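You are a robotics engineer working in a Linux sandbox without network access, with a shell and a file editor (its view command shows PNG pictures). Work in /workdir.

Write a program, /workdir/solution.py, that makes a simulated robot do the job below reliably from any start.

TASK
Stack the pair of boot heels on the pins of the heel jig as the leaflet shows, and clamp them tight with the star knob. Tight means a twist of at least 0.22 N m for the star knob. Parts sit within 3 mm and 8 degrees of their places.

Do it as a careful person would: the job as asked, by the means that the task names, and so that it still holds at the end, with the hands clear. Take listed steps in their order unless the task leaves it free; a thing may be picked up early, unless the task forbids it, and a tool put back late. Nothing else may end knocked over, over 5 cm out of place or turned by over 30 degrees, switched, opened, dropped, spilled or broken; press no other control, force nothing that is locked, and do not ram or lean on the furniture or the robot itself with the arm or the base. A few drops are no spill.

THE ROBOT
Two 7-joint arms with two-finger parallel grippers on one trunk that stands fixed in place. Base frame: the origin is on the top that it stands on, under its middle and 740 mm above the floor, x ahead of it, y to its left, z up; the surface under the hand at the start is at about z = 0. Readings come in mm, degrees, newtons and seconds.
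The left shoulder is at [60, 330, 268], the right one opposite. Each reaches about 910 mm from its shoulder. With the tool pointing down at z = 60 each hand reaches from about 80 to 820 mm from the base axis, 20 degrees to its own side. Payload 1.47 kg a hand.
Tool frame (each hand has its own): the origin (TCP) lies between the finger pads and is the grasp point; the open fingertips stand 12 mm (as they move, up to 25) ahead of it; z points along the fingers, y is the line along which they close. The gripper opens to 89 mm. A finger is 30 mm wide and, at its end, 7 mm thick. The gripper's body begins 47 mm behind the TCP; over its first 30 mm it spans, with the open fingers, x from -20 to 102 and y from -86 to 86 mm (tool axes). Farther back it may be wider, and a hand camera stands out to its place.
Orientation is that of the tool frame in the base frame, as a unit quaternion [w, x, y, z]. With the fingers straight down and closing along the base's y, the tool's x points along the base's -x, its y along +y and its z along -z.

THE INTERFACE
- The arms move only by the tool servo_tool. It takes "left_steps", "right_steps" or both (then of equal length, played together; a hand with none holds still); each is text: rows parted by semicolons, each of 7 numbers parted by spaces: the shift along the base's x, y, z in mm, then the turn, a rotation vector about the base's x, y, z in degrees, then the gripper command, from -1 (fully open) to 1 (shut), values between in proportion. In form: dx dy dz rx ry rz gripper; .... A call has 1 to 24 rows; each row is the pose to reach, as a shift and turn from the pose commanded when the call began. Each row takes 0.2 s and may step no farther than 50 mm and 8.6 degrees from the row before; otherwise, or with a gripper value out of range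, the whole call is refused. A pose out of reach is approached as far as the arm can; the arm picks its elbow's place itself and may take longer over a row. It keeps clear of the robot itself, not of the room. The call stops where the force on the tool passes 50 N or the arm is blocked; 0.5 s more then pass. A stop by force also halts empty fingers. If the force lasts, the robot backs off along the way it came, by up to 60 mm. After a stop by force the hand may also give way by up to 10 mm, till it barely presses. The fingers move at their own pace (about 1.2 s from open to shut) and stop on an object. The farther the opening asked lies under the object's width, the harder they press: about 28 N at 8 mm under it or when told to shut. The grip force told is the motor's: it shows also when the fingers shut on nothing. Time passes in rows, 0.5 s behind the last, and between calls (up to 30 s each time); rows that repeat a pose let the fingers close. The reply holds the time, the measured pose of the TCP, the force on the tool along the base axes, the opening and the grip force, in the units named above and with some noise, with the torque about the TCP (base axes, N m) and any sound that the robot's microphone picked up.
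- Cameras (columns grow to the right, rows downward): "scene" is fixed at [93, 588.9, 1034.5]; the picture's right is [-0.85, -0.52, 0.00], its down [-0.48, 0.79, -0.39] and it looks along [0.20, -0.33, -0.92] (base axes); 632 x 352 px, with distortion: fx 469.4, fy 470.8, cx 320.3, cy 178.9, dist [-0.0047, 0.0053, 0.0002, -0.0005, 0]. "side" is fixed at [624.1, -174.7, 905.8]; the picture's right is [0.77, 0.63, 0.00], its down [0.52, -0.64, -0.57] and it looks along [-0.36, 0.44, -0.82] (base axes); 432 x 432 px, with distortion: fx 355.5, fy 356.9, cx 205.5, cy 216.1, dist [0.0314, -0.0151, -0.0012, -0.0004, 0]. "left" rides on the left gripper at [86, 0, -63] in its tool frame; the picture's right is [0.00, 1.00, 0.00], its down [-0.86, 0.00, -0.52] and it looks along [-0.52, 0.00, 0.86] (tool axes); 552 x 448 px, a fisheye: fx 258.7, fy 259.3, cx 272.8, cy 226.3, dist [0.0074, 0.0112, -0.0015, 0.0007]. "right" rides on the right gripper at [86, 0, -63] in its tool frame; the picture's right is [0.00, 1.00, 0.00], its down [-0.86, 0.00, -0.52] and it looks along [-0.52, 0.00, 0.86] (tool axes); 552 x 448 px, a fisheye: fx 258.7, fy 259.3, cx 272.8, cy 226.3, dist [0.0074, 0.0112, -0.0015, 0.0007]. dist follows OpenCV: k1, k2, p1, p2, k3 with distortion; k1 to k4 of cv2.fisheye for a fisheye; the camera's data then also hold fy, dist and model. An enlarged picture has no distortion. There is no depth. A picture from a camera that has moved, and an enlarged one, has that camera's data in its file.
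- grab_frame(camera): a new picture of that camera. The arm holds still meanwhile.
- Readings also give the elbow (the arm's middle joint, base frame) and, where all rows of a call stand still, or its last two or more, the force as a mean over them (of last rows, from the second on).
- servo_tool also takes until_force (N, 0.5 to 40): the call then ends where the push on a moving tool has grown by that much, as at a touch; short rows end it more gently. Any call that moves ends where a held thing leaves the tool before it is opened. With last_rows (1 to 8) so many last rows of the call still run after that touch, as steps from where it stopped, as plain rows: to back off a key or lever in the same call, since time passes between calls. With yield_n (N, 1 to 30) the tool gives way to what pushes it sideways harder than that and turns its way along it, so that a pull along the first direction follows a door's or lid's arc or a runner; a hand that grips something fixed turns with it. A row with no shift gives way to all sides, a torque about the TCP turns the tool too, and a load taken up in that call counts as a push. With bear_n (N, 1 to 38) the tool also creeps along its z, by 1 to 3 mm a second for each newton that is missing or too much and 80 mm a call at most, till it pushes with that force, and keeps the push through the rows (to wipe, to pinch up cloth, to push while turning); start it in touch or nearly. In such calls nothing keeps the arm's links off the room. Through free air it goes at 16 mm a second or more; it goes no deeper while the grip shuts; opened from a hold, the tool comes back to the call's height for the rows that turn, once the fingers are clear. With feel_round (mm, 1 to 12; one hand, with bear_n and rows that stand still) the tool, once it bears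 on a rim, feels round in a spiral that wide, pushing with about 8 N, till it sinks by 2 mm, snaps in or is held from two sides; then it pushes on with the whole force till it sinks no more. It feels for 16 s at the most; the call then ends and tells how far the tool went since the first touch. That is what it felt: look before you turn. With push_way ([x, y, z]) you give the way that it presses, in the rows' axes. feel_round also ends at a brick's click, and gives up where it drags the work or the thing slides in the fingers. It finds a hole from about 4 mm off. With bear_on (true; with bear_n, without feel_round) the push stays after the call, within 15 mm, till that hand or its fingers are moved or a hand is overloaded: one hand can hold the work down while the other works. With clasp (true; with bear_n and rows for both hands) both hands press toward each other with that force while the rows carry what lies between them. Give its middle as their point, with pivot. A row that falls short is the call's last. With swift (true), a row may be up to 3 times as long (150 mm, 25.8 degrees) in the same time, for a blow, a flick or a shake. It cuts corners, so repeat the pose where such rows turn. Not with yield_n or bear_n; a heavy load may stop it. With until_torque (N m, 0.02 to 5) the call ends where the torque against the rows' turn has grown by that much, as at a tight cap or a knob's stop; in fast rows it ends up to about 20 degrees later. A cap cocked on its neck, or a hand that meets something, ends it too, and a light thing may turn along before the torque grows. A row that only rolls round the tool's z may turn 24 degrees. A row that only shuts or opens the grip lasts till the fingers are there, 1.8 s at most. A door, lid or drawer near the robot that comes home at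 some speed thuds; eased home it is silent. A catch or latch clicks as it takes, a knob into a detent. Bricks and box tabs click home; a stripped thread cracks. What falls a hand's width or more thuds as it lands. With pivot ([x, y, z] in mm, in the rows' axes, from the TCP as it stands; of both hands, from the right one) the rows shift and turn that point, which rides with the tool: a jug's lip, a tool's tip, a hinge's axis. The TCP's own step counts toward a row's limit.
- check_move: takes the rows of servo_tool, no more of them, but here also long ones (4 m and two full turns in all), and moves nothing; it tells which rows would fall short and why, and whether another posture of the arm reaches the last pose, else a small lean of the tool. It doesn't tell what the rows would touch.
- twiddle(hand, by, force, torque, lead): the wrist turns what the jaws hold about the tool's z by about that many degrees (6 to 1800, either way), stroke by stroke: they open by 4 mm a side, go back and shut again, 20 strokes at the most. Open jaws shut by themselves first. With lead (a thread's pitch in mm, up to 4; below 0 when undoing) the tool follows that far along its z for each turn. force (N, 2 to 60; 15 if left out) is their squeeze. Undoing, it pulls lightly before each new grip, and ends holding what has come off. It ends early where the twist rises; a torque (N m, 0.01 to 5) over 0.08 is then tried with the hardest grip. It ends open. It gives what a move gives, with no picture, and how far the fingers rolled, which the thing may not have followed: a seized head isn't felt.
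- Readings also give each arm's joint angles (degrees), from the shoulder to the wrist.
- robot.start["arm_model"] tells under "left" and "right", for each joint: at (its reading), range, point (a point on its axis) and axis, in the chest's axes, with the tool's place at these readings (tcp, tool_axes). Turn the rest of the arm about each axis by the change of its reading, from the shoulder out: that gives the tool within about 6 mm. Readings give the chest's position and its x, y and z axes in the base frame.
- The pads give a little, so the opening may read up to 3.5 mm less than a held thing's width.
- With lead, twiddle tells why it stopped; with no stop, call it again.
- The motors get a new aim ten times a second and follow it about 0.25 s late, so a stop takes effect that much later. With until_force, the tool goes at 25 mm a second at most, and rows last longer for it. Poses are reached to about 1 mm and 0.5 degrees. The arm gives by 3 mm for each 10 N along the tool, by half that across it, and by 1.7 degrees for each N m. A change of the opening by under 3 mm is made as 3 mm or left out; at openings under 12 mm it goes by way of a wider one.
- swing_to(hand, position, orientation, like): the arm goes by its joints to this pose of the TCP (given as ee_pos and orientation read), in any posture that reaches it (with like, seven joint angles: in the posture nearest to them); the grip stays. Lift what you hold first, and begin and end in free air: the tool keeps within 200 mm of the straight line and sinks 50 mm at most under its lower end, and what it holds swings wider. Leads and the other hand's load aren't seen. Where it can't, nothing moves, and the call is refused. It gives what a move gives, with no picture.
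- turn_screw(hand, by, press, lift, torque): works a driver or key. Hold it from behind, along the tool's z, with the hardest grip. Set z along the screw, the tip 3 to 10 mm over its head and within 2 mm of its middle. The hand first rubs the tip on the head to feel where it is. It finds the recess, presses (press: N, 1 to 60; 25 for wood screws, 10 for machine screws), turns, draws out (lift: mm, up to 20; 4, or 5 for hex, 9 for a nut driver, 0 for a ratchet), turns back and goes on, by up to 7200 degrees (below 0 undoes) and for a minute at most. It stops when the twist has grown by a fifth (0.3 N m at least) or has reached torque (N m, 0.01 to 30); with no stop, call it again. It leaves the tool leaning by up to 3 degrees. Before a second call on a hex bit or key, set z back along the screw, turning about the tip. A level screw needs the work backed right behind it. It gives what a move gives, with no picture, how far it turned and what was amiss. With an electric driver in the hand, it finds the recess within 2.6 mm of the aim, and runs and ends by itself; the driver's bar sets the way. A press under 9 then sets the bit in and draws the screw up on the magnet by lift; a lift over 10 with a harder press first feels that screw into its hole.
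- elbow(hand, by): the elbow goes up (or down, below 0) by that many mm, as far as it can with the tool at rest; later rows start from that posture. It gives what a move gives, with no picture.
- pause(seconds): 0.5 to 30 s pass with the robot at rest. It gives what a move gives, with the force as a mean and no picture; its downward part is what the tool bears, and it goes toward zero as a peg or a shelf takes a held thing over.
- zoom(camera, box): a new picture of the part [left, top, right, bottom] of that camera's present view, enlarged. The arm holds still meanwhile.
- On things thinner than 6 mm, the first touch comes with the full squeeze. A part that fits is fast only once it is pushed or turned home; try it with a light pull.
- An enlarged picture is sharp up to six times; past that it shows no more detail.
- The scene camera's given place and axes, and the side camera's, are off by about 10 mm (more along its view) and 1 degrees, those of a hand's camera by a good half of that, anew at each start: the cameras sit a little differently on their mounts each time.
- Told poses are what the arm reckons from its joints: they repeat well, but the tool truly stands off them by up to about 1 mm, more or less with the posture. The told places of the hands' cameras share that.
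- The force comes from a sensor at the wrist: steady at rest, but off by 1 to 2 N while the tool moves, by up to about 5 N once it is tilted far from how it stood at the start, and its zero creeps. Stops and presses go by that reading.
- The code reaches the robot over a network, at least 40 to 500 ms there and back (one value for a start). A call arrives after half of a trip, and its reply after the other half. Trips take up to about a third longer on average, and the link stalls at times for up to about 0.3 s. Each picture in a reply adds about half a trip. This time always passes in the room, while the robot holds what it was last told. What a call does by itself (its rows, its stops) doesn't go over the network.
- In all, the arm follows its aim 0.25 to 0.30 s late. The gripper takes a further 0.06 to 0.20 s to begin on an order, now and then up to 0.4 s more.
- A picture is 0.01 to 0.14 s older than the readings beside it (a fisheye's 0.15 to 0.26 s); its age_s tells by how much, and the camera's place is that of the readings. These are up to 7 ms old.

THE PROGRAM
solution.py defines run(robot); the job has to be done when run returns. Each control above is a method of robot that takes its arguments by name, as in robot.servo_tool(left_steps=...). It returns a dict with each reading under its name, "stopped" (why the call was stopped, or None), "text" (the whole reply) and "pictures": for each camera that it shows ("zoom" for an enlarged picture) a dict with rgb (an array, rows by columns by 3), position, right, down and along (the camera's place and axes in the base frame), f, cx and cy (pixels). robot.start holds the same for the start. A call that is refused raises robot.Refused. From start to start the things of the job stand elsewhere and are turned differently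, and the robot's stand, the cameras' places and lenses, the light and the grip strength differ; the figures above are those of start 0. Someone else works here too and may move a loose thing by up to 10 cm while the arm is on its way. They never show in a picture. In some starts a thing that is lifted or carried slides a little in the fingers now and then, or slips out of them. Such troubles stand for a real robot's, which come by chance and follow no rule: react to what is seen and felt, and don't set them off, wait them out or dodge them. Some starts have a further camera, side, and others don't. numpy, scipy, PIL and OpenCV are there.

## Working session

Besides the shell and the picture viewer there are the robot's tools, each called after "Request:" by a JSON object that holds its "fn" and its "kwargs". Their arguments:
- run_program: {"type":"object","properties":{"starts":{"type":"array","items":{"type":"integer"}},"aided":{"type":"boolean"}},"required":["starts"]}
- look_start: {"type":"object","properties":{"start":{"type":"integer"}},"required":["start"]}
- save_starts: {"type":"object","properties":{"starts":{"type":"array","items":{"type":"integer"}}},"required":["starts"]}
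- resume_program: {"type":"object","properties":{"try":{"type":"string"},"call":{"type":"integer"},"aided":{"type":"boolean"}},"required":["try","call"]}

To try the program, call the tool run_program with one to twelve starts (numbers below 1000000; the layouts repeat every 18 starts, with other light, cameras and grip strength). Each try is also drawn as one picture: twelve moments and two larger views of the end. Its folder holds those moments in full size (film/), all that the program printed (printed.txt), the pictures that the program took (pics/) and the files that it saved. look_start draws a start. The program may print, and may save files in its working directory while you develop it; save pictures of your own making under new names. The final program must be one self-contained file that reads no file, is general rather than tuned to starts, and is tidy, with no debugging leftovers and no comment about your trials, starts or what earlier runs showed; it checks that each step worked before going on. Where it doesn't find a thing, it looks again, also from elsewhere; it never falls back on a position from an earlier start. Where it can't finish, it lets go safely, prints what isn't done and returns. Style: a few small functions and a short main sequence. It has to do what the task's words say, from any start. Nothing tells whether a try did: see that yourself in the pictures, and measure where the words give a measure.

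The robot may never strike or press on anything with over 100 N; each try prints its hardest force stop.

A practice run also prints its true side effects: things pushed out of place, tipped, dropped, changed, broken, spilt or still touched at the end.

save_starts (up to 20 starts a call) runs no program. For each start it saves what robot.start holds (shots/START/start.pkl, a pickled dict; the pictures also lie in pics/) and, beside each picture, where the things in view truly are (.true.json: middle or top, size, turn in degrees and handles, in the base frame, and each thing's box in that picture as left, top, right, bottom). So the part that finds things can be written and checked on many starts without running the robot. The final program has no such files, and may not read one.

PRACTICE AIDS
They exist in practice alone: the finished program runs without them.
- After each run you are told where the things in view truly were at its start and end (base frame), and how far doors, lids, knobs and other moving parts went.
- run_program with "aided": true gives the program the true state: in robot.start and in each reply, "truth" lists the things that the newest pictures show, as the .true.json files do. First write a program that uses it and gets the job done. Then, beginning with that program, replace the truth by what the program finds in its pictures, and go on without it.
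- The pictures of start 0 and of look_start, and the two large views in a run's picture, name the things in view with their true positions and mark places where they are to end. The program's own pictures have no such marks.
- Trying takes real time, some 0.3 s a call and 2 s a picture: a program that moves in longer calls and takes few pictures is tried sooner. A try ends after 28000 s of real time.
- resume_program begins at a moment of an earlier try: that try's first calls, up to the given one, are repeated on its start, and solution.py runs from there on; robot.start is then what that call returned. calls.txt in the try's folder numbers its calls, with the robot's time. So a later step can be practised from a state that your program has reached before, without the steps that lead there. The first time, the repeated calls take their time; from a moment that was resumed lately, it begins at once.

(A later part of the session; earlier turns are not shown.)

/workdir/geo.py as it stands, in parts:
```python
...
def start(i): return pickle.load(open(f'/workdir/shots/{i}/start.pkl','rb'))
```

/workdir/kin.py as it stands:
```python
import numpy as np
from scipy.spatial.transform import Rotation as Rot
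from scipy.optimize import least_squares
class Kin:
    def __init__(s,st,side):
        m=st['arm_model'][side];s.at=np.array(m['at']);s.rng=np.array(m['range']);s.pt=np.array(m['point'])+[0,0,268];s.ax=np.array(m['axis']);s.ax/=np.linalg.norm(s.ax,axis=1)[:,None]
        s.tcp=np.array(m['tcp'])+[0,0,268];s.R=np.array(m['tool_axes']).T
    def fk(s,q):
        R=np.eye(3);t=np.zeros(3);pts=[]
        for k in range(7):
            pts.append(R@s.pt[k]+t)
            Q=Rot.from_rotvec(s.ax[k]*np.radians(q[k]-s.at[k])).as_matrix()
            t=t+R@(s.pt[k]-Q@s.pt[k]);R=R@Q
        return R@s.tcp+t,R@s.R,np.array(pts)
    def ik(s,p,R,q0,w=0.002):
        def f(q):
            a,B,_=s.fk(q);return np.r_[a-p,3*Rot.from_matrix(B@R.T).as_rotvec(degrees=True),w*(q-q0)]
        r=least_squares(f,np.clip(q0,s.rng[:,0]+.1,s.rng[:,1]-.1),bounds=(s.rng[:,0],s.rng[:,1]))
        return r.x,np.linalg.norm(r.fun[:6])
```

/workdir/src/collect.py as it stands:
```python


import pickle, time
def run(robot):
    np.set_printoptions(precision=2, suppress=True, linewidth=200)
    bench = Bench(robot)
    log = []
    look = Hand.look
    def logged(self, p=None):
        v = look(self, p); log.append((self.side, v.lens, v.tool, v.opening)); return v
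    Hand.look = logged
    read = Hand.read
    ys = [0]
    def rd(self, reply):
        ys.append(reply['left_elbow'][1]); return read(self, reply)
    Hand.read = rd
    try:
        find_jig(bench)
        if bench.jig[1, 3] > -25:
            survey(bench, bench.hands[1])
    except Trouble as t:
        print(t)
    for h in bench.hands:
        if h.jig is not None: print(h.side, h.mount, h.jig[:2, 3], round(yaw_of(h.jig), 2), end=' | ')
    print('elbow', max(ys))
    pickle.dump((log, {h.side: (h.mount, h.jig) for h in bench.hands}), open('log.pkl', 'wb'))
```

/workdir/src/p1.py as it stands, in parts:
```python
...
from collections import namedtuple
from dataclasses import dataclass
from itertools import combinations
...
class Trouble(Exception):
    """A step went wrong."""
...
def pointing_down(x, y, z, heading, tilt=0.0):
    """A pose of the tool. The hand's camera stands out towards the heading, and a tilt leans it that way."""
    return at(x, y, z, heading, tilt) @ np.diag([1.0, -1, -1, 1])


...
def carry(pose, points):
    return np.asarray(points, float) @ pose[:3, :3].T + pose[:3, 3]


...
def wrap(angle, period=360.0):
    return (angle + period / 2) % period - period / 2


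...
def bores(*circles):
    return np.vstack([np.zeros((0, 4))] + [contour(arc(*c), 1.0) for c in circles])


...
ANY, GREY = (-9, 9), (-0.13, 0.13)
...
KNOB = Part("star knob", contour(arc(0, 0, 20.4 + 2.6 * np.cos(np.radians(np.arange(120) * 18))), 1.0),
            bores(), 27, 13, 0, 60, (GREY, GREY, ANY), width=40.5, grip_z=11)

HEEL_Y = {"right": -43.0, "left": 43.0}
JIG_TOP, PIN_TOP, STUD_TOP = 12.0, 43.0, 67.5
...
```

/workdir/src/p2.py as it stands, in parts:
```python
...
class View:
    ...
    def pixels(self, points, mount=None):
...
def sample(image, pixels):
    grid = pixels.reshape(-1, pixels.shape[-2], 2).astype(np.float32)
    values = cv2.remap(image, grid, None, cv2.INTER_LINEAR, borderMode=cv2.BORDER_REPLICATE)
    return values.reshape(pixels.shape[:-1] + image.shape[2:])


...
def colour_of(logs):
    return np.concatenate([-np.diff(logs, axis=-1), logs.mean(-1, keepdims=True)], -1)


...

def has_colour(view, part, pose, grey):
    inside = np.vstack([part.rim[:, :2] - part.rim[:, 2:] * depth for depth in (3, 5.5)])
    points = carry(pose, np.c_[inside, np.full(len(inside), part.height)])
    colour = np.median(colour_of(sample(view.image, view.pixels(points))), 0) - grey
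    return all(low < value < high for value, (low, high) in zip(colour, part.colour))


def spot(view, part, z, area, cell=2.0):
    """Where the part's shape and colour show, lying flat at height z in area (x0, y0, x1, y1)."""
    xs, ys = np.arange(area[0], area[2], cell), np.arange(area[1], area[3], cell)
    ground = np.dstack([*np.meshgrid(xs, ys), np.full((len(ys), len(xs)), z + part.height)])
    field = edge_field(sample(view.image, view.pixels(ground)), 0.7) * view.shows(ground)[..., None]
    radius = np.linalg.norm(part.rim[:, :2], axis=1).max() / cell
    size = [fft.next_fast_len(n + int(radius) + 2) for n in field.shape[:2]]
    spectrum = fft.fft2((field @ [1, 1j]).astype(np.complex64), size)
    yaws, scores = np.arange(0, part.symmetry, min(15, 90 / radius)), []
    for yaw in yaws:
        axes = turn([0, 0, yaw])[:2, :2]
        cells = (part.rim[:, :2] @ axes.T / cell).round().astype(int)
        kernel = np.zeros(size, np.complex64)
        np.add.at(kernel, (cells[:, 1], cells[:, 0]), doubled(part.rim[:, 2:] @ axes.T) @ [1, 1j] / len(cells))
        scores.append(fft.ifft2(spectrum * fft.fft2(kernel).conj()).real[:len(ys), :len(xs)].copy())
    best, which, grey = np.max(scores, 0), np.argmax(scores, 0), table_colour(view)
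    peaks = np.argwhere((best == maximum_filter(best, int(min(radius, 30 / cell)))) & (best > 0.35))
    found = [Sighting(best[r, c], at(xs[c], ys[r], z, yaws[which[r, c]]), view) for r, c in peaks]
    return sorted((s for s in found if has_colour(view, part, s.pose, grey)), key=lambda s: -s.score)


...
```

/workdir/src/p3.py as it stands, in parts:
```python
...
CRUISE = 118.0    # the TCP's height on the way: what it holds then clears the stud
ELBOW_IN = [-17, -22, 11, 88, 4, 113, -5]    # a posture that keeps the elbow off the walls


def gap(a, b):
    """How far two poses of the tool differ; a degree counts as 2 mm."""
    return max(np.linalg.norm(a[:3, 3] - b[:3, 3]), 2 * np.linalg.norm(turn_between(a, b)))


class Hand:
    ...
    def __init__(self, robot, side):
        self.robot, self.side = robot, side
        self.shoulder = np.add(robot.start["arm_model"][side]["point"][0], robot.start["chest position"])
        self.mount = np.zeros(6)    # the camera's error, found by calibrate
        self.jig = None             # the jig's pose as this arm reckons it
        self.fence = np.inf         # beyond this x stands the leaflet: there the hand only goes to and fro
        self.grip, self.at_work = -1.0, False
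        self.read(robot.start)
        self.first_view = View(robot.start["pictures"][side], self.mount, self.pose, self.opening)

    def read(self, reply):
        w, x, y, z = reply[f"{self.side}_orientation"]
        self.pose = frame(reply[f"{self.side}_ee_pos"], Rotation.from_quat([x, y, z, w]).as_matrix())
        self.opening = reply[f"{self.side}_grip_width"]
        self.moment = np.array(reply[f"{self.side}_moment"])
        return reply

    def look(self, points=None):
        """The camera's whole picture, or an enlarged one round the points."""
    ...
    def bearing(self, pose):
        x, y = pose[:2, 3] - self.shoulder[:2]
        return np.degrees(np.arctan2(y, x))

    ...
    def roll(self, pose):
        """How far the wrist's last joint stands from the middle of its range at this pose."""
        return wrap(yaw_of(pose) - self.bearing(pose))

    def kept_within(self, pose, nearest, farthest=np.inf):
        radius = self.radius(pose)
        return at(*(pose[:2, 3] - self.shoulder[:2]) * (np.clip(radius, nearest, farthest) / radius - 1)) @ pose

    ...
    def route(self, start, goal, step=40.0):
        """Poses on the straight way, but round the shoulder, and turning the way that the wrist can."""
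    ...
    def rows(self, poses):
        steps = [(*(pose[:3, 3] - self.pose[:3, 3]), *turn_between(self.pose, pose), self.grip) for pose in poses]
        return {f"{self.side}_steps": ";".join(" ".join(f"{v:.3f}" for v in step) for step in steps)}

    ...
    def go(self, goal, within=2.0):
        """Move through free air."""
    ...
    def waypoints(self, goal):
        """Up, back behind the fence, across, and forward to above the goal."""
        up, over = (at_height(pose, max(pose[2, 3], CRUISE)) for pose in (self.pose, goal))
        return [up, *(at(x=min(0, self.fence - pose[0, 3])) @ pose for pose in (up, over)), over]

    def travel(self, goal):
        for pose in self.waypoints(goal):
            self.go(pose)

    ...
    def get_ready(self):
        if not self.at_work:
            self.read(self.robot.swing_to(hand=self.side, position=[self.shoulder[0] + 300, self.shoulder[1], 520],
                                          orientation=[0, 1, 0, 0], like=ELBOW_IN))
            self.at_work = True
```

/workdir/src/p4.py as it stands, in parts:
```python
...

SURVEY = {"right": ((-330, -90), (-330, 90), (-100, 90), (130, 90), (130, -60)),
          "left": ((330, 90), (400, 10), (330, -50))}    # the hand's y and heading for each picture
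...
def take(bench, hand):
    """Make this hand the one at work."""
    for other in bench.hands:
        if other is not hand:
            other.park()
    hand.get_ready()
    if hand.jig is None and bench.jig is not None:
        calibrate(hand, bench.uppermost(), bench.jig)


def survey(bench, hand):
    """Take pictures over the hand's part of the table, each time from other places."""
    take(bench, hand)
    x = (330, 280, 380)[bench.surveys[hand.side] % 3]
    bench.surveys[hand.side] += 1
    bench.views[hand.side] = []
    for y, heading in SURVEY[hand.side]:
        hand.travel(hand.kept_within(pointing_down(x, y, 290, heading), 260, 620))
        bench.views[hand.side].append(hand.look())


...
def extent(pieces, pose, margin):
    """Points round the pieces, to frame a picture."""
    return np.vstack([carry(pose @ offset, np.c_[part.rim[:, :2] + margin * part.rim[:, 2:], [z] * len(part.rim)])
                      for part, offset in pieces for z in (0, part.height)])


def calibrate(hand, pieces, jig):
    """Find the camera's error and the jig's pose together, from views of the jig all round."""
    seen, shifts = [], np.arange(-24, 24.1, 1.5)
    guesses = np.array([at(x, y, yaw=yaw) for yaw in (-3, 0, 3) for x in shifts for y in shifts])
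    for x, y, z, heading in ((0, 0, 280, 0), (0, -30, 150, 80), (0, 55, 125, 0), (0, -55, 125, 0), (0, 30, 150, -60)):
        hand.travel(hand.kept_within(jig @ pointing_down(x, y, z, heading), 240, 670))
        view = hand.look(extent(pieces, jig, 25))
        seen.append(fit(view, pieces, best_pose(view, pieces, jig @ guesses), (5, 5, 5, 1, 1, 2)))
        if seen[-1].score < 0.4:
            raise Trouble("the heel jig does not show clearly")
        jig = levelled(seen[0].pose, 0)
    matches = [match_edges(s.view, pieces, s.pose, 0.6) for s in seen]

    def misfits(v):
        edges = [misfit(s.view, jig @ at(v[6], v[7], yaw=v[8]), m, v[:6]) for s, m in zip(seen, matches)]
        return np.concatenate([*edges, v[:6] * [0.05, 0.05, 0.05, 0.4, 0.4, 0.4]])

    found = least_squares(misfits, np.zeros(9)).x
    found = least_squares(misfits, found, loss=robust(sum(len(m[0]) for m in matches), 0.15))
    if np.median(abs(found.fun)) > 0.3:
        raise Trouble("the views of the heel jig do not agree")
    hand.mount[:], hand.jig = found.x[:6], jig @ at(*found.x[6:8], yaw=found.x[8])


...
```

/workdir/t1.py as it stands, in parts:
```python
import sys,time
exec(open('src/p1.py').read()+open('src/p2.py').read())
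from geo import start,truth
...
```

Request:
{"fn": "run_program", "kwargs": {"starts": [0]}}

```text
start 0: the program ran to its end; ended at 59 s after 35 calls; force stops 0; side effects: none; picture: runs/011_start0/film.png
truly, at the start (base frame, mm): rubber top piece middle [264.0, 489.0, 25.0], turned -75.0 degrees; rubber top piece middle [166.0, -65.0, 25.0], turned -96.0 degrees; dark leather lift middle [206.0, 372.0, 24.0], turned -69.0 degrees; dark leather lift middle [181.0, 26.0, 24.0], turned -99.0 degrees; pale leather lift middle [176.0, 460.0, 24.0], turned -72.0 degrees; pale leather lift middle [257.0, -80.0, 24.0], turned -99.0 degrees; fibre seat lift middle [292.0, 401.0, 24.0], turned -72.0 degrees; fibre seat lift middle [271.0, 11.0, 24.0], turned -102.0 degrees; press plate middle [428.0, 125.0, 18.0], turned -120.0 degrees; brass spacer middle [487.0, -88.0, 5.0], turned 70.0 degrees; star knob middle [423.0, 280.0, 14.0], turned -68.0 degrees; wooden block middle [428.0, 125.0, 7.0], turned -120.0 degrees; lift board middle [218.0, -27.0, 11.0], turned -99.0 degrees; heel leaflet middle [621.0, 245.0, 133.0], turned -91.0 degrees; die spring middle [421.0, -202.0, 31.0], turned 90.0 degrees; hook punch middle [315.0, -202.0, 31.0], turned 90.0 degrees
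truly, at the end (base frame, mm): rubber top piece middle [264.0, 489.0, 25.0], turned -75.0 degrees; rubber top piece middle [166.0, -65.0, 25.0], turned -96.0 degrees; dark leather lift middle [206.0, 372.0, 24.0], turned -69.0 degrees; dark leather lift middle [181.0, 26.0, 24.0], turned -99.0 degrees; pale leather lift middle [176.0, 460.0, 24.0], turned -72.0 degrees; pale leather lift middle [257.0, -80.0, 24.0], turned -99.0 degrees; fibre seat lift middle [292.0, 401.0, 24.0], turned -72.0 degrees; fibre seat lift middle [271.0, 11.0, 24.0], turned -102.0 degrees; press plate middle [428.0, 125.0, 18.0], turned -120.0 degrees; brass spacer middle [487.0, -88.0, 5.0], turned 70.0 degrees; star knob middle [423.0, 280.0, 14.0], turned -68.0 degrees
q [-43. -26.  93. 126.  31.  56. 112.] el [  2. 204. 531.] 

[318.  -2. 138.] phi 43 az -52 q [-32. -16.  82. 134.  20.  50.  80.] el [ 26. 247. 552.] 
[319.  38. 128.] phi 7 az -48 q [-16. -15.  64. 142.  19.  46.  41.] el [ 21. 269. 557.] 
[318.  45. 125.] phi 0 az -48 q [-15. -15.  62. 142.  18.  46.  34.] el [ 23. 272. 558.] 

[318. -65. 125.] phi 0 az -57 q [ -5.  19.  65. 124. -22.  50.  73.] el [179. 293. 538.] 

[318. -12. 141.] phi -37 az -53 q [-40.  15.  95. 133. -21.  50.  31.] el [150. 337. 552.] 
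[318.  20. 150.] phi -60 az -50 q [-51.  26. 105. 136. -31.  56.  14.] el [173. 390. 537.] 

[321.  94. 183.] phi -24 az -42 q [-77.  36. 125. 143. -32.  63.  44.] el [134. 465. 523.] 
[323. 167. 217.] phi 11 az -32 q [-97.  45. 136. 146. -30.  72.  70.] el [ 75. 513. 502.] 
[327. 242. 250.] phi 47 az -18 q [-113.   51.  144.  145.  -28.   80.   94.] el [  9. 527. 486.] 
[330. 315. 283.] phi 82 az -3 q [-128.   53.  147.  142.  -26.   87.  115.] el [-45. 509. 481.] 
[330. 330. 290.] phi 90 az 0 q [-131.   53.  147.  141.  -26.   88.  119.] el [-55. 506. 479.] 

[334. 216. 224.] phi 56 az -23 q [-113.   44.  143.  147.  -27.   73.  103.] el [ 22. 504. 506.] 
[338. 103. 157.] phi 21 az -39 q [-89.  25. 129. 145. -23.  54.  78.] el [103. 422. 548.] 
[341.  35. 119.] phi 0 az -46 q [-71.   5. 118. 139.  -7.  43.  52.] el [105. 317. 562.] 

[384. 175. 118.] phi 0 az -26 q [-92.  23. 118. 148. -29.  47.  47.] el [103. 425. 547.] 
[431. 314. 118.] phi 0 az -2 q [-103.   30.  106.  144.  -37.   52.   30.] el [ 78. 470. 530.] 

[385. 173. 118.] phi 0 az -26 q [-91.  23. 117. 147. -28.  47.  47.] el [105. 422. 547.] 
[341.  35. 118.] phi 0 az -46 q [-70.   5. 116. 139.  -6.  43.  51.] el [104. 315. 562.] 

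[335. 183. 118.] phi 10 az -28 q [-101.   33.  127.  156.  -34.   51.   65.] el [ 76. 470. 530.] 
[329. 330. 118.] phi 20 az 0 q [-127.   51.  124.  162.  -46.   62.   56.] el [-30. 522. 477.] 

[336. 182. 118.] phi 20 az -28 q [-101.   32.  128.  155.  -33.   50.   74.] el [ 77. 462. 534.] 
[340.  35. 118.] phi 20 az -46 q [-74.   5. 121. 140.  -6.  43.  71.] el [103. 315. 562.] 

[346. 128. 244.] phi 28 az -35 q [-94.  34. 137. 137. -24.  71.  84.] el [ 87. 466. 532.] 
[352. 220. 370.] phi 37 az -21 q [-102.   43.  144.  121.  -24.   96.   85.] el [ 55. 503. 510.] 
[358. 310. 495.] phi 44 az -4 q [-104.   38.  144.   94.  -24.  117.   79.] el [ 53. 482. 524.] 
[360. 331. 520.] phi 46 az 0 q [-104.   36.  142.   86.  -25.  121.   77.] el [ 58. 473. 529.]
```

```bash
cd /workdir && head -45 runs/011_start0/printed.txt
```

```text
[ 66. 624. 368.] phi 180 az 89 q [-82. -35.  -4. 125.  -3.  90.  94.] el [ 39. 206. 538.] 
[359. 330. 520.] phi 91 az 0 q [-50. -27.  29.  88.  14. 116.  74.] el [ 18. 242. 549.] 
[360. 330. 520.] phi 0 az 0 q [-16. -22.  10.  88.   4. 114.  -5.] el [  2. 304. 559.] 
[344. 208. 434.] phi 0 az -23 q [-12. -32.  22. 109.  11. 101.  10.] el [-46. 289. 543.] 
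[330.  88. 348.] phi 0 az -42 q [ -9. -30.  38. 118.  18.  87.  24.] el [-46. 280. 542.] 
[318. -10. 280.] phi 0 az -53 q [-11. -19.  56. 118.  16.  73.  39.] el [  1. 275. 555.] 

[318. -23. 221.] phi 37 az -54 q [-22. -19.  70. 124.  20.  64.  75.] el [  7. 255. 551.] 
[318. -38. 162.] phi 73 az -55 q [-40. -23.  90. 126.  28.  57. 107.] el [  5. 215. 537.] 
[318. -40. 150.] phi 80 az -55 q [-43. -26.  93. 126.  31.  56. 112.] el [  2. 204. 531.] 

[318.  -2. 138.] phi 43 az -52 q [-32. -16.  82. 134.  20.  50.  80.] el [ 26. 247. 552.] 
[319.  38. 128.] phi 7 az -48 q [-16. -15.  64. 142.  19.  46.  41.] el [ 21. 269. 557.] 
[318.  45. 125.] phi 0 az -48 q [-15. -15.  62. 142.  18.  46.  34.] el [ 23. 272. 558.] 

[318. -65. 125.] phi 0 az -57 q [ -5.  19.  65. 124. -22.  50.  73.] el [179. 293. 538.] 

[318. -12. 141.] phi -37 az -53 q [-40.  15.  95. 133. -21.  50.  31.] el [150. 337. 552.] 
[318.  20. 150.] phi -60 az -50 q [-51.  26. 105. 136. -31.  56.  14.] el [173. 390. 537.] 

[321.  94. 183.] phi -24 az -42 q [-77.  36. 125. 143. -32.  63.  44.] el [134. 465. 523.] 
[323. 167. 217.] phi 11 az -32 q [-97.  45. 136. 146. -30.  72.  70.] el [ 75. 513. 502.] 
[327. 242. 250.] phi 47 az -18 q [-113.   51.  144.  145.  -28.   80.   94.] el [  9. 527. 486.] 
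[330. 315. 283.] phi 82 az -3 q [-128.   53.  147.  142.  -26.   87.  115.] el [-45. 509. 481.] 
[330. 330. 290.] phi 90 az 0 q [-131.   53.  147.  141.  -26.   88.  119.] el [-55. 506. 479.] 

[334. 216. 224.] phi 56 az -23 q [-113.   44.  143.  147.  -27.   73.  103.] el [ 22. 504. 506.] 
[338. 103. 157.] phi 21 az -39 q [-89.  25. 129. 145. -23.  54.  78.] el [103. 422. 548.] 
[341.  35. 119.] phi 0 az -46 q [-71.   5. 118. 139.  -7.  43.  52.] el [105. 317. 562.] 

[384. 175. 118.] phi 0 az -26 q [-92.  23. 118. 148. -29.  47.  47.] el [103. 425. 547.] 
[431. 314. 118.] phi 0 az -2 q [-103.   30.  106.  144.  -37.   52.   30.] el [ 78. 470. 530.] 

[385. 173. 118.] phi 0 az -26 q [-91.  23. 117. 147. -28.  47.  47.] el [105. 422. 547.] 
[341.  35. 118.] phi 0 az -46 q [-70.   5. 116. 139.  -6.  43.  51.] el [104. 315. 562.] 

[335. 183. 118.] phi 10 az -28 q [-101.   33.  127.  156.  -34.   51.   65.] el [ 76. 470. 530.] 
[329. 330. 118.] phi 20 az 0 q [-127.   51.  124.  162.  -46.   62.   56.] el [-30. 522. 477.] 

[336. 182. 118.] phi 20 az -28 q [-101.   32.  128.  155.  -33.   50.   74.] el [ 77. 462. 534.] 
[340.  35. 118.] phi 20 az -46 q [-74.   5. 121. 140.  -6.  43.  71.] el [103. 315. 562.] 

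[346. 128. 244.] phi 28 az -35 q [-94.  34. 137. 137. -24.  71.  84.] el [ 87. 466. 532.] 
[352. 220. 370.] phi 37 az -21 q [-102.   43.  144.  121.  -24.   96.   85.] el [ 55. 503. 510.] 
[358. 310. 495.] phi 44 az -4 q [-104.   38.  144.   94.  -24.  117.   79.] el [ 53. 482. 524.] 
```

```bash
cd /workdir && cat > t4.py <<'EOF'
exec(''.join(open(f'src/p{k}.py').read() for k in (1,2,3,4)))
from kin import Kin
from geo import start
np.set_printoptions(precision=0,suppress=True,linewidth=200)
K=Kin(start(0),'right')
def ik(p):
    P=pointing_down(*p);az=np.degrees(np.arctan2(p[1]+330,p[0]-60))
    return K.ik(P[:3,3],P[:3,:3],np.array([az-12,0,12,130,0,60,-wrap(p[3]-az)]))[0]
for a,b in [((340,230,120,0),(220,-300,120,0,17)),((340,230,120,0),(280,-200,120,0)),((340,-50,120,0),(220,-300,120,0,21)),((340,-50,120,0),(300,300,120,0)),((340,230,120,0),(418,-322,120,120)),((318,290,120,0),(418,50,120,170)),((340,35,120,0),(100,-60,120,90)),((360,-330,520,0),(340,230,120,0)),((330,-330,290,90),(330,130,290,90)),((340,35,120,0,17),(200,-300,120,0,21)),((318,-10,120,50),(91,-201,120,76,21))]:
    qa,qb=ik(a),ik(b);T=np.array([K.fk(qa+(qb-qa)*t)[0] for t in np.linspace(0,1,21)])
    print(a,b,qa,qb,'z',T[:,2].min().round(),T[:,2].max().round(),'xmax',T[:,0].max().round())
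EOF
python t4.py
```

```text
(340, 230, 120, 0) (220, -300, 120, 0, 17) [57. 36.  8. 84. -6. 60. 67.] [  3. -43.   5. 169.   6.  71.   3.] z 120.0 184.0 xmax 397.0
(340, 230, 120, 0) (280, -200, 120, 0) [57. 36.  8. 84. -6. 60. 67.] [ 24. -36.   8. 167.   6.  48.  26.] z 120.0 175.0 xmax 365.0
(340, -50, 120, 0) (220, -300, 120, 0, 21) [ 33.  -5.  12. 141.   1.  43.  44.] [  2. -37.   6. 166.   6.  72.   3.] z 120.0 127.0 xmax 341.0
(340, -50, 120, 0) (300, 300, 120, 0) [ 33.  -5.  12. 141.   1.  43.  44.] [65. 48.  7. 65. -6. 68. 72.] z 120.0 145.0 xmax 359.0
(340, 230, 120, 0) (418, -322, 120, 120) [57. 36.  8. 84. -6. 60. 67.] [ -10.  -12.   11.  149.    3.   43. -121.] z 120.0 143.0 xmax 484.0
(318, 290, 120, 0) (418, 50, 120, 170) [63. 47.  7. 66. -6. 67. 70.] [  37.   17.   11.  114.   -4.   49. -120.] z 120.0 127.0 xmax 418.0
(340, 35, 120, 0) (100, -60, 120, 90) [ 41.   7.  12. 128.  -2.  45.  54.] [ 74. -31.   8. 164.   6.  47. -13.] z 120.0 135.0 xmax 340.0
(360, -330, 520, 0) (340, 230, 120, 0) [-11. -22.   7.  88.   3. 113.  -4.] [57. 36.  8. 84. -6. 60. 67.] z 120.0 520.0 xmax 504.0
(330, -330, 290, 90) (330, 130, 290, 90) [ -8. -42.   6. 142.   4.  80. -95.] [ 49.  11.  12.  93.  -2.  76. -29.] z 290.0 320.0 xmax 407.0
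(340, 35, 120, 0, 17) (200, -300, 120, 0, 21) [ 36.  15.  12. 117.  11.  61.  41.] [  3. -43.   5. 169.   6.  75.   4.] z 120.0 153.0 xmax 344.0
(318, -10, 120, 50) (91, -201, 120, 76, 21) [ 39.  -2.  12. 138.   1.  43.   1.] [ 70. -47.   7. 171.   4.  77.  -4.] z 120.0 136.0 xmax 318.0
```

```bash
cd /workdir && python - <<'EOF'
p=open('src/p3.py').read()
p=p.replace("ELBOW_IN = [-17, -22, 11, 88, 4, 113, -5]    # a posture that keeps the elbow off the walls\n","")
p=p.replace("        self.grip, self.at_work = -1.0, False\n","        self.grip = -1.0\n")
p=p[:p.index("    def travel(self, goal):")]+'''    def swing(self, goal):
        """Go by the joints to a posture with the elbow up; straight moves let it drift out to the walls."""
        mirror = 1 if self.side == "right" else -1
        like = [mirror * self.bearing(goal) - 12, 0, 12, 130, 0, 60, -mirror * self.roll(goal)]
        x, y, z, w = Rotation.from_matrix(goal[:3, :3]).as_quat().tolist()
        with suppress(self.robot.Refused):
            reply = self.robot.swing_to(hand=self.side, position=goal[:3, 3].tolist(), orientation=[w, x, y, z],
                                        like=[float(angle) for angle in like])
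            if self.read(reply)["stopped"]:
                raise Trouble(f"the {self.side} arm stopped: {reply['stopped']}")

    def travel(self, goal):
        """Go to above the goal; in straight lines if the hand holds something."""
        up, back, across, over = self.waypoints(goal)
        self.go(up)
        self.go(back)
        if self.grip < 1 and gap(self.pose, across) > 30:
            self.swing(across)
        self.go(across)
        self.go(over)

    def can_get_to(self, goal):
        stops = [self.pose, *self.waypoints(goal), goal]
        poses = [pose for a, b in zip(stops, stops[1:]) if gap(a, b) > 2 for pose in self.route(a, b)[::-4][::-1]]
        return "short" not in self.robot.check_move(**self.rows(poses[-24:] or [goal]))["text"]

    def view_from(self, pose, points=None):
        """Take a picture from as near to the pose as the arm gets with ease."""
        self.travel(self.kept_within(pose, 250, 76 + np.sqrt(610 ** 2 - (pose[2, 3] - 21) ** 2)))
        return self.look(points)

    def park(self):
        """Get out of the other arm's way."""
        self.travel(pointing_down(self.shoulder[0] + 300, self.shoulder[1], 520, self.roll(self.pose)))
'''
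open('src/p3.py','w').write(p)
p=open('src/p1.py').read()
p=p.replace("from dataclasses import","from contextlib import suppress\nfrom dataclasses import")
p=p.replace('''bores(),
           0, 0, JIG_TOP, 360, (GREY, GREY, ANY))''','''bores(),
           0, 0, JIG_TOP, 360, (GREY, GREY, (-0.6, 9)))''')
open('src/p1.py','w').write(p)
p=open('src/p2.py').read()
a=p.index("def has_colour"); b=p.index("def spot(")
p=p[:a]+'''def has_colour(view, part, pose, grey):
    """Whether most of the part's top face has its colour."""
    inside = np.hstack([part.rim[:, :2] - part.rim[:, 2:] * depth for depth in (3, 5.5)]).reshape(-1, 2)
    colours = colour_of(sample(view.image, view.pixels(carry(pose, np.c_[inside, [part.height] * len(inside)]))))
    sectors = np.array([np.median(sector, 0) for sector in np.array_split(colours - grey, 6)])
    low, high = np.array(part.colour).T
    return ((low < sectors) & (sectors < high)).all(1).sum() >= 4


'''+p[b:]
open('src/p2.py','w').write(p)
p=open('src/p4.py').read()
p=p.replace("    hand.get_ready()\n","")
p=p.replace('''    bench.views[hand.side] = []
    for y, heading in SURVEY[hand.side]:
        hand.travel(hand.kept_within(pointing_down(x, y, 290, heading), 260, 620))
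        bench.views[hand.side].append(hand.look())
''','''    bench.views[hand.side] = [hand.view_from(pointing_down(x, y, 290, heading)) for y, heading in SURVEY[hand.side]]
''')
p=p.replace('''        hand.travel(hand.kept_within(jig @ pointing_down(x, y, z, heading), 240, 670))
        view = hand.look(extent(pieces, jig, 25))
''','''        view = hand.view_from(jig @ pointing_down(x, y, z, heading), extent(pieces, jig, 25))
''')
p=p.replace("(130, 90), (130, -60))","(130, 90), (160, -60))")
open('src/p4.py','w').write(p)
EOF
cat src/p1.py src/p2.py src/p3.py src/p4.py src/collect.py > solution.py && python -c "import solution"
```

```text
(no output)
```

Request:
{"fn": "run_program", "kwargs": {"starts": [1,9,0,7,11,12,2]}}

```text
start 1: the program ran to its end; ended at 66 s after 38 calls; force stops 0; side effects: none; picture: runs/012_start1/film.png
truly, at the start (base frame, mm): rubber top piece middle [272.0, 580.0, 25.0], turned -105.0 degrees; rubber top piece middle [251.0, 19.0, 25.0], turned -79.0 degrees; dark leather lift middle [162.0, 509.0, 24.0], turned -99.0 degrees; dark leather lift middle [238.0, 110.0, 24.0], turned -82.0 degrees; pale leather lift middle [181.0, 599.0, 24.0], turned -102.0 degrees; pale leather lift middle [342.0, 32.0, 24.0], turned -82.0 degrees; fibre seat lift middle [252.0, 490.0, 24.0], turned -102.0 degrees; fibre seat lift middle [328.0, 123.0, 24.0], turned -85.0 degrees; press plate middle [394.0, 430.0, 18.0], turned -69.0 degrees; brass spacer middle [224.0, 394.0, 5.0], turned 86.0 degrees; star knob middle [547.0, 51.0, 14.0], turned 177.0 degrees; die spring middle [421.0, -102.0, 31.0], turned 90.0 degrees; hook punch middle [315.0, -102.0, 31.0], turned 90.0 degrees; lift board middle [289.0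, 71.0, 11.0], turned -82.0 degrees; nylon collar middle [365.0, -102.0, 14.0], turned 90.0 degrees; eyelet punch middle [315.0, -146.0, 31.0], turned 90.0 degrees
truly, at the end (base frame, mm): rubber top piece middle [272.0, 580.0, 25.0], turned -105.0 degrees; rubber top piece middle [251.0, 19.0, 25.0], turned -79.0 degrees; dark leather lift middle [162.0, 509.0, 24.0], turned -99.0 degrees; dark leather lift middle [238.0, 110.0, 24.0], turned -82.0 degrees; pale leather lift middle [181.0, 599.0, 24.0], turned -102.0 degrees; pale leather lift middle [342.0, 32.0, 24.0], turned -82.0 degrees; fibre seat lift middle [252.0, 490.0, 24.0], turned -102.0 degrees; fibre seat lift middle [328.0, 123.0, 24.0], turned -85.0 degrees; press plate middle [394.0, 430.0, 18.0], turned -69.0 degrees; brass spacer middle [224.0, 394.0, 5.0], turned 86.0 degrees; star knob middle [547.0, 51.0, 14.0], turned 177.0 degrees; wooden block middle [394.0, 430.0, 7.0], turned -69.0 degrees; heel leaflet middle [598.0, 342.0, 133.0], turned -89.0 degrees; lift board middle [216.0, 545.0, 11.0], turned -102.0 degrees; lift board middle [289.0, 71.0, 11.0], turned -82.0 degrees
right [-4.84  3.87 10.43 -0.27 -0.   -0.42] [317.61 291.06] 0.19 | left [-2.89 -7.52  7.57  0.71  0.25  0.14] [318.75 289.87] -0.02 | elbow 381.0

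start 9: the program ran to its end; ended at 61 s after 38 calls; force stops 0; side effects: none; picture: runs/012_start9/film.png
truly, at the start (base frame, mm): rubber top piece middle [411.0, 314.0, 25.0], turned -93.0 degrees; rubber top piece middle [232.0, -262.0, 25.0], turned -98.0 degrees; dark leather lift middle [319.0, 223.0, 24.0], turned -87.0 degrees; dark leather lift middle [250.0, -171.0, 24.0], turned -101.0 degrees; pale leather lift middle [319.0, 314.0, 24.0], turned -90.0 degrees; pale leather lift middle [322.0, -279.0, 24.0], turned -101.0 degrees; fibre seat lift middle [410.0, 222.0, 24.0], turned -90.0 degrees; fibre seat lift middle [339.0, -189.0, 24.0], turned -104.0 degrees; press plate middle [416.0, 82.0, 18.0], turned -85.0 degrees; brass spacer middle [90.0, 181.0, 5.0], turned 82.0 degrees; star knob middle [455.0, -52.0, 14.0], turned 68.0 degrees; lift board middle [364.0, 268.0, 11.0], turned -90.0 degrees; wooden block middle [416.0, 82.0, 7.0], turned -85.0 degrees; heel leaflet middle [612.0, -63.0, 133.0], turned -93.0 degrees; lift board middle [285.0, -225.0, 11.0], turned -101.0 degrees
truly, at the end (base frame, mm): rubber top piece middle [411.0, 314.0, 25.0], turned -93.0 degrees; rubber top piece middle [232.0, -262.0, 25.0], turned -98.0 degrees; dark leather lift middle [319.0, 223.0, 24.0], turned -87.0 degrees; dark leather lift middle [250.0, -171.0, 24.0], turned -101.0 degrees; pale leather lift middle [319.0, 314.0, 24.0], turned -90.0 degrees; pale leather lift middle [322.0, -279.0, 24.0], turned -101.0 degrees; fibre seat lift middle [410.0, 222.0, 24.0], turned -90.0 degrees; fibre seat lift middle [339.0, -189.0, 24.0], turned -104.0 degrees; press plate middle [416.0, 82.0, 18.0], turned -85.0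 degrees; brass spacer middle [90.0, 181.0, 5.0], turned 82.0 degrees; star knob middle [455.0, -52.0, 14.0], turned 68.0 degrees; lift board middle [364.0, 268.0, 11.0], turned -90.0 degrees; wooden block middle [416.0, 82.0, 7.0], turned -85.0 degrees
right [ 1.1   6.24  0.73  0.74  0.5  -0.58] [317.43  -8.42] 0.25 | left [ 0.39  7.71 -2.09  0.19  0.13  0.19] [318.2 -10.1] 0.09 | elbow 331.0

start 0: the program ran to its end; ended at 59 s after 38 calls; force stops 0; side effects: none; picture: runs/012_start0/film.png
truly, at the start (base frame, mm): rubber top piece middle [264.0, 489.0, 25.0], turned -75.0 degrees; rubber top piece middle [166.0, -65.0, 25.0], turned -96.0 degrees; dark leather lift middle [206.0, 372.0, 24.0], turned -69.0 degrees; dark leather lift middle [181.0, 26.0, 24.0], turned -99.0 degrees; pale leather lift middle [176.0, 460.0, 24.0], turned -72.0 degrees; pale leather lift middle [257.0, -80.0, 24.0], turned -99.0 degrees; fibre seat lift middle [292.0, 401.0, 24.0], turned -72.0 degrees; fibre seat lift middle [271.0, 11.0, 24.0], turned -102.0 degrees; press plate middle [428.0, 125.0, 18.0], turned -120.0 degrees; brass spacer middle [487.0, -88.0, 5.0], turned 70.0 degrees; star knob middle [423.0, 280.0, 14.0], turned -68.0 degrees; wooden block middle [428.0, 125.0, 7.0], turned -120.0 degrees; lift board middle [218.0, -27.0, 11.0], turned -99.0 degrees; heel leaflet middle [621.0, 245.0, 133.0], turned -91.0 degrees; die spring middle [421.0, -202.0, 31.0], turned 90.0 degrees; hook punch middle [315.0, -202.0, 31.0], turned 90.0 degrees
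truly, at the end (base frame, mm): rubber top piece middle [264.0, 489.0, 25.0], turned -75.0 degrees; rubber top piece middle [166.0, -65.0, 25.0], turned -96.0 degrees; dark leather lift middle [206.0, 372.0, 24.0], turned -69.0 degrees; dark leather lift middle [181.0, 26.0, 24.0], turned -99.0 degrees; pale leather lift middle [176.0, 460.0, 24.0], turned -72.0 degrees; pale leather lift middle [257.0, -80.0, 24.0], turned -99.0 degrees; fibre seat lift middle [292.0, 401.0, 24.0], turned -72.0 degrees; fibre seat lift middle [271.0, 11.0, 24.0], turned -102.0 degrees; press plate middle [428.0, 125.0, 18.0], turned -120.0 degrees; brass spacer middle [487.0, -88.0, 5.0], turned 70.0 degrees; star knob middle [423.0, 280.0, 14.0], turned -68.0 degrees; lift board middle [234.0, 431.0, 11.0], turned -72.0 degrees; heel leaflet middle [621.0, 245.0, 133.0], turned -91.0 degrees; wooden block middle [428.0, 125.0, 7.0], turned -120.0 degrees
right [-0.82  3.5  -4.68  0.51  0.37 -0.72] [318.07 188.66] 0.88 | left [ 7.26 -0.91  7.44  0.16 -0.38 -0.6 ] [317.79 189.72] -0.0 | elbow 389.0

start 7: the program ran to its end; ended at 59 s after 38 calls; force stops 0; side effects: none; picture: runs/012_start7/film.png
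truly, at the start (base frame, mm): rubber top piece middle [274.0, 412.0, 25.0], turned -80.0 degrees; rubber top piece middle [351.0, -188.0, 25.0], turned -63.0 degrees; dark leather lift middle [205.0, 301.0, 24.0], turned -74.0 degrees; dark leather lift middle [313.0, -104.0, 24.0], turned -66.0 degrees; pale leather lift middle [184.0, 390.0, 24.0], turned -77.0 degrees; pale leather lift middle [434.0, -150.0, 24.0], turned -66.0 degrees; fibre seat lift middle [294.0, 322.0, 24.0], turned -77.0 degrees; fibre seat lift middle [396.0, -66.0, 24.0], turned -69.0 degrees; press plate middle [430.0, 147.0, 18.0], turned -81.0 degrees; brass spacer middle [187.0, -22.0, 5.0], turned 9.0 degrees; star knob middle [443.0, 311.0, 14.0], turned -156.0 degrees; heel leaflet middle [616.0, 104.0, 133.0], turned -92.0 degrees; wooden block middle [430.0, 147.0, 7.0], turned -81.0 degrees; lift board middle [373.0, -127.0, 11.0], turned -66.0 degrees; lift board middle [239.0, 356.0, 11.0], turned -77.0 degrees; die spring middle [421.0, -302.0, 31.0], turned 90.0 degrees
truly, at the end (base frame, mm): rubber top piece middle [274.0, 412.0, 25.0], turned -80.0 degrees; rubber top piece middle [351.0, -188.0, 25.0], turned -63.0 degrees; dark leather lift middle [205.0, 301.0, 24.0], turned -74.0 degrees; dark leather lift middle [313.0, -104.0, 24.0], turned -66.0 degrees; pale leather lift middle [184.0, 390.0, 24.0], turned -77.0 degrees; pale leather lift middle [434.0, -150.0, 24.0], turned -66.0 degrees; fibre seat lift middle [294.0, 322.0, 24.0], turned -77.0 degrees; fibre seat lift middle [396.0, -66.0, 24.0], turned -69.0 degrees; press plate middle [430.0, 147.0, 18.0], turned -81.0 degrees; brass spacer middle [187.0, -22.0, 5.0], turned 9.0 degrees; star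 knob middle [443.0, 311.0, 14.0], turned -156.0 degrees; lift board middle [239.0, 356.0, 11.0], turned -77.0 degrees; wooden block middle [430.0, 147.0, 7.0], turned -81.0 degrees; heel leaflet middle [616.0, 104.0, 133.0], turned -92.0 degrees
right [ 2.79 -0.2   2.82  0.5  -0.95 -0.24] [318.75  91.3 ] -0.01 | left [0.   0.24 8.34 0.62 0.75 0.37] [318.76  90.64] 0.11 | elbow 383.1

start 11: the program ran to its end; ended at 57 s after 38 calls; force stops 0; side effects: none; picture: runs/012_start11/film.png
truly, at the start (base frame, mm): rubber top piece middle [460.0, 394.0, 25.0], turned -99.0 degrees; rubber top piece middle [163.0, -102.0, 25.0], turned -116.0 degrees; dark leather lift middle [359.0, 311.0, 24.0], turned -93.0 degrees; dark leather lift middle [208.0, -22.0, 24.0], turned -119.0 degrees; pale leather lift middle [368.0, 403.0, 24.0], turned -96.0 degrees; pale leather lift middle [243.0, -147.0, 24.0], turned -119.0 degrees; fibre seat lift middle [450.0, 302.0, 24.0], turned -96.0 degrees; fibre seat lift middle [288.0, -67.0, 24.0], turned -122.0 degrees; press plate middle [437.0, 154.0, 18.0], turned -96.0 degrees; brass spacer middle [126.0, 201.0, 5.0], turned -66.0 degrees; star knob middle [466.0, -26.0, 14.0], turned -96.0 degrees; wooden block middle [437.0, 154.0, 7.0], turned -96.0 degrees; heel leaflet middle [632.0, 90.0, 133.0], turned -90.0 degrees; lift board middle [409.0, 353.0, 11.0], turned -96.0 degrees; lift board middle [225.0, -84.0, 11.0], turned -119.0 degrees
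truly, at the end (base frame, mm): rubber top piece middle [460.0, 394.0, 25.0], turned -99.0 degrees; rubber top piece middle [163.0, -102.0, 25.0], turned -116.0 degrees; dark leather lift middle [359.0, 311.0, 24.0], turned -93.0 degrees; dark leather lift middle [208.0, -22.0, 24.0], turned -119.0 degrees; pale leather lift middle [368.0, 403.0, 24.0], turned -96.0 degrees; pale leather lift middle [243.0, -147.0, 24.0], turned -119.0 degrees; fibre seat lift middle [450.0, 302.0, 24.0], turned -96.0 degrees; fibre seat lift middle [288.0, -67.0, 24.0], turned -122.0 degrees; press plate middle [437.0, 154.0, 18.0], turned -96.0 degrees; brass spacer middle [126.0, 201.0, 5.0], turned -66.0 degrees; star knob middle [466.0, -26.0, 14.0], turned -96.0 degrees; lift board middle [409.0, 353.0, 11.0], turned -96.0 degrees; wooden block middle [437.0, 154.0, 7.0], turned -96.0 degrees; heel leaflet middle [632.0, 90.0, 133.0], turned -90.0 degrees
right [ 0.18 -5.05  5.22  0.06  0.23  0.2 ] [317.6   89.94] 0.38 | left [-0.76 11.4  -8.15 -0.22 -0.05 -0.29] [318.89  90.25] 0.17 | elbow 380.9

start 12: the program ran to its end; ended at 69 s after 38 calls; force stops 0; side effects: none; picture: runs/012_start12/film.png
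truly, at the start (base frame, mm): rubber top piece middle [367.0, 276.0, 25.0], turned -90.0 degrees; rubber top piece middle [258.0, -274.0, 25.0], turned -92.0 degrees; dark leather lift middle [280.0, 179.0, 24.0], turned -84.0 degrees; dark leather lift middle [265.0, -182.0, 24.0], turned -95.0 degrees; pale leather lift middle [275.0, 270.0, 24.0], turned -87.0 degrees; pale leather lift middle [349.0, -281.0, 24.0], turned -95.0 degrees; fibre seat lift middle [372.0, 184.0, 24.0], turned -87.0 degrees; fibre seat lift middle [357.0, -190.0, 24.0], turned -98.0 degrees; press plate middle [421.0, 26.0, 18.0], turned -86.0 degrees; brass spacer middle [535.0, -247.0, 5.0], turned -167.0 degrees; star knob middle [475.0, -322.0, 14.0], turned -144.0 degrees; heel leaflet middle [596.0, 37.0, 133.0], turned -93.0 degrees; wooden block middle [421.0, 26.0, 7.0], turned -86.0 degrees; lift board middle [323.0, 227.0, 11.0], turned -87.0 degrees; lift board middle [307.0, -232.0, 11.0], turned -95.0 degrees; die spring middle [421.0, -402.0, 31.0], turned 90.0 degrees
truly, at the end (base frame, mm): rubber top piece middle [367.0, 276.0, 25.0], turned -90.0 degrees; rubber top piece middle [258.0, -274.0, 25.0], turned -92.0 degrees; dark leather lift middle [280.0, 179.0, 24.0], turned -84.0 degrees; dark leather lift middle [265.0, -182.0, 24.0], turned -95.0 degrees; pale leather lift middle [275.0, 270.0, 24.0], turned -87.0 degrees; pale leather lift middle [349.0, -281.0, 24.0], turned -95.0 degrees; fibre seat lift middle [372.0, 184.0, 24.0], turned -87.0 degrees; fibre seat lift middle [357.0, -190.0, 24.0], turned -98.0 degrees; press plate middle [421.0, 26.0, 18.0], turned -86.0 degrees; brass spacer middle [535.0, -247.0, 5.0], turned -167.0 degrees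; star knob middle [475.0, -322.0, 14.0], turned -144.0 degrees; lift board middle [323.0, 227.0, 11.0], turned -87.0 degrees; wooden block middle [421.0, 26.0, 7.0], turned -86.0 degrees; heel leaflet middle [596.0, 37.0, 133.0], turned -93.0 degrees
right [ -0.99  -1.18 -14.67   0.34  -0.43   0.12] [318.75 -11.39] -0.28 | left [-2.1   0.57  3.47 -0.28  0.03 -0.23] [317.59 -10.14] 0.02 | elbow 402.1

start 2: the program ran to its end; ended at 36 s after 21 calls; force stops 0; side effects: none; picture: runs/012_start2/film.png
truly, at the start (base frame, mm): rubber top piece middle [263.0, 203.0, 25.0], turned -102.0 degrees; rubber top piece middle [260.0, -331.0, 25.0], turned -82.0 degrees; dark leather lift middle [157.0, 127.0, 24.0], turned -96.0 degrees; dark leather lift middle [252.0, -239.0, 24.0], turned -85.0 degrees; pale leather lift middle [171.0, 218.0, 24.0], turned -99.0 degrees; pale leather lift middle [351.0, -322.0, 24.0], turned -85.0 degrees; fibre seat lift middle [248.0, 113.0, 24.0], turned -99.0 degrees; fibre seat lift middle [343.0, -231.0, 24.0], turned -88.0 degrees; press plate middle [381.0, 13.0, 18.0], turned -68.0 degrees; brass spacer middle [116.0, -107.0, 5.0], turned -159.0 degrees; star knob middle [136.0, -26.0, 14.0], turned -125.0 degrees; heel leaflet middle [574.0, -60.0, 133.0], turned -88.0 degrees; wooden block middle [381.0, 13.0, 7.0], turned -68.0 degrees; lift board middle [301.0, -281.0, 11.0], turned -85.0 degrees; lift board middle [209.0, 165.0, 11.0], turned -99.0 degrees
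truly, at the end (base frame, mm): rubber top piece middle [263.0, 203.0, 25.0], turned -102.0 degrees; rubber top piece middle [260.0, -331.0, 25.0], turned -82.0 degrees; dark leather lift middle [157.0, 127.0, 24.0], turned -96.0 degrees; dark leather lift middle [252.0, -239.0, 24.0], turned -85.0 degrees; pale leather lift middle [171.0, 218.0, 24.0], turned -99.0 degrees; pale leather lift middle [351.0, -322.0, 24.0], turned -85.0 degrees; fibre seat lift middle [248.0, 113.0, 24.0], turned -99.0 degrees; fibre seat lift middle [343.0, -231.0, 24.0], turned -88.0 degrees; press plate middle [381.0, 13.0, 18.0], turned -68.0 degrees; brass spacer middle [116.0, -107.0, 5.0], turned -159.0 degrees; star knob middle [136.0, -26.0, 14.0], turned -125.0 degrees; wooden block middle [381.0, 13.0, 7.0], turned -68.0 degrees; lift board middle [209.0, 165.0, 11.0], turned -99.0 degrees; lift board middle [301.0, -281.0, 11.0], turned -85.0 degrees; heel leaflet middle [574.0, -60.0, 133.0], turned -88.0 degrees; eyelet die middle [211.0, -452.0, 22.0], turned 90.0 degrees
right [ 1.57  0.6   8.02  0.25 -0.64  0.35] [268.99 -59.59] -0.11 | elbow 252.1
```

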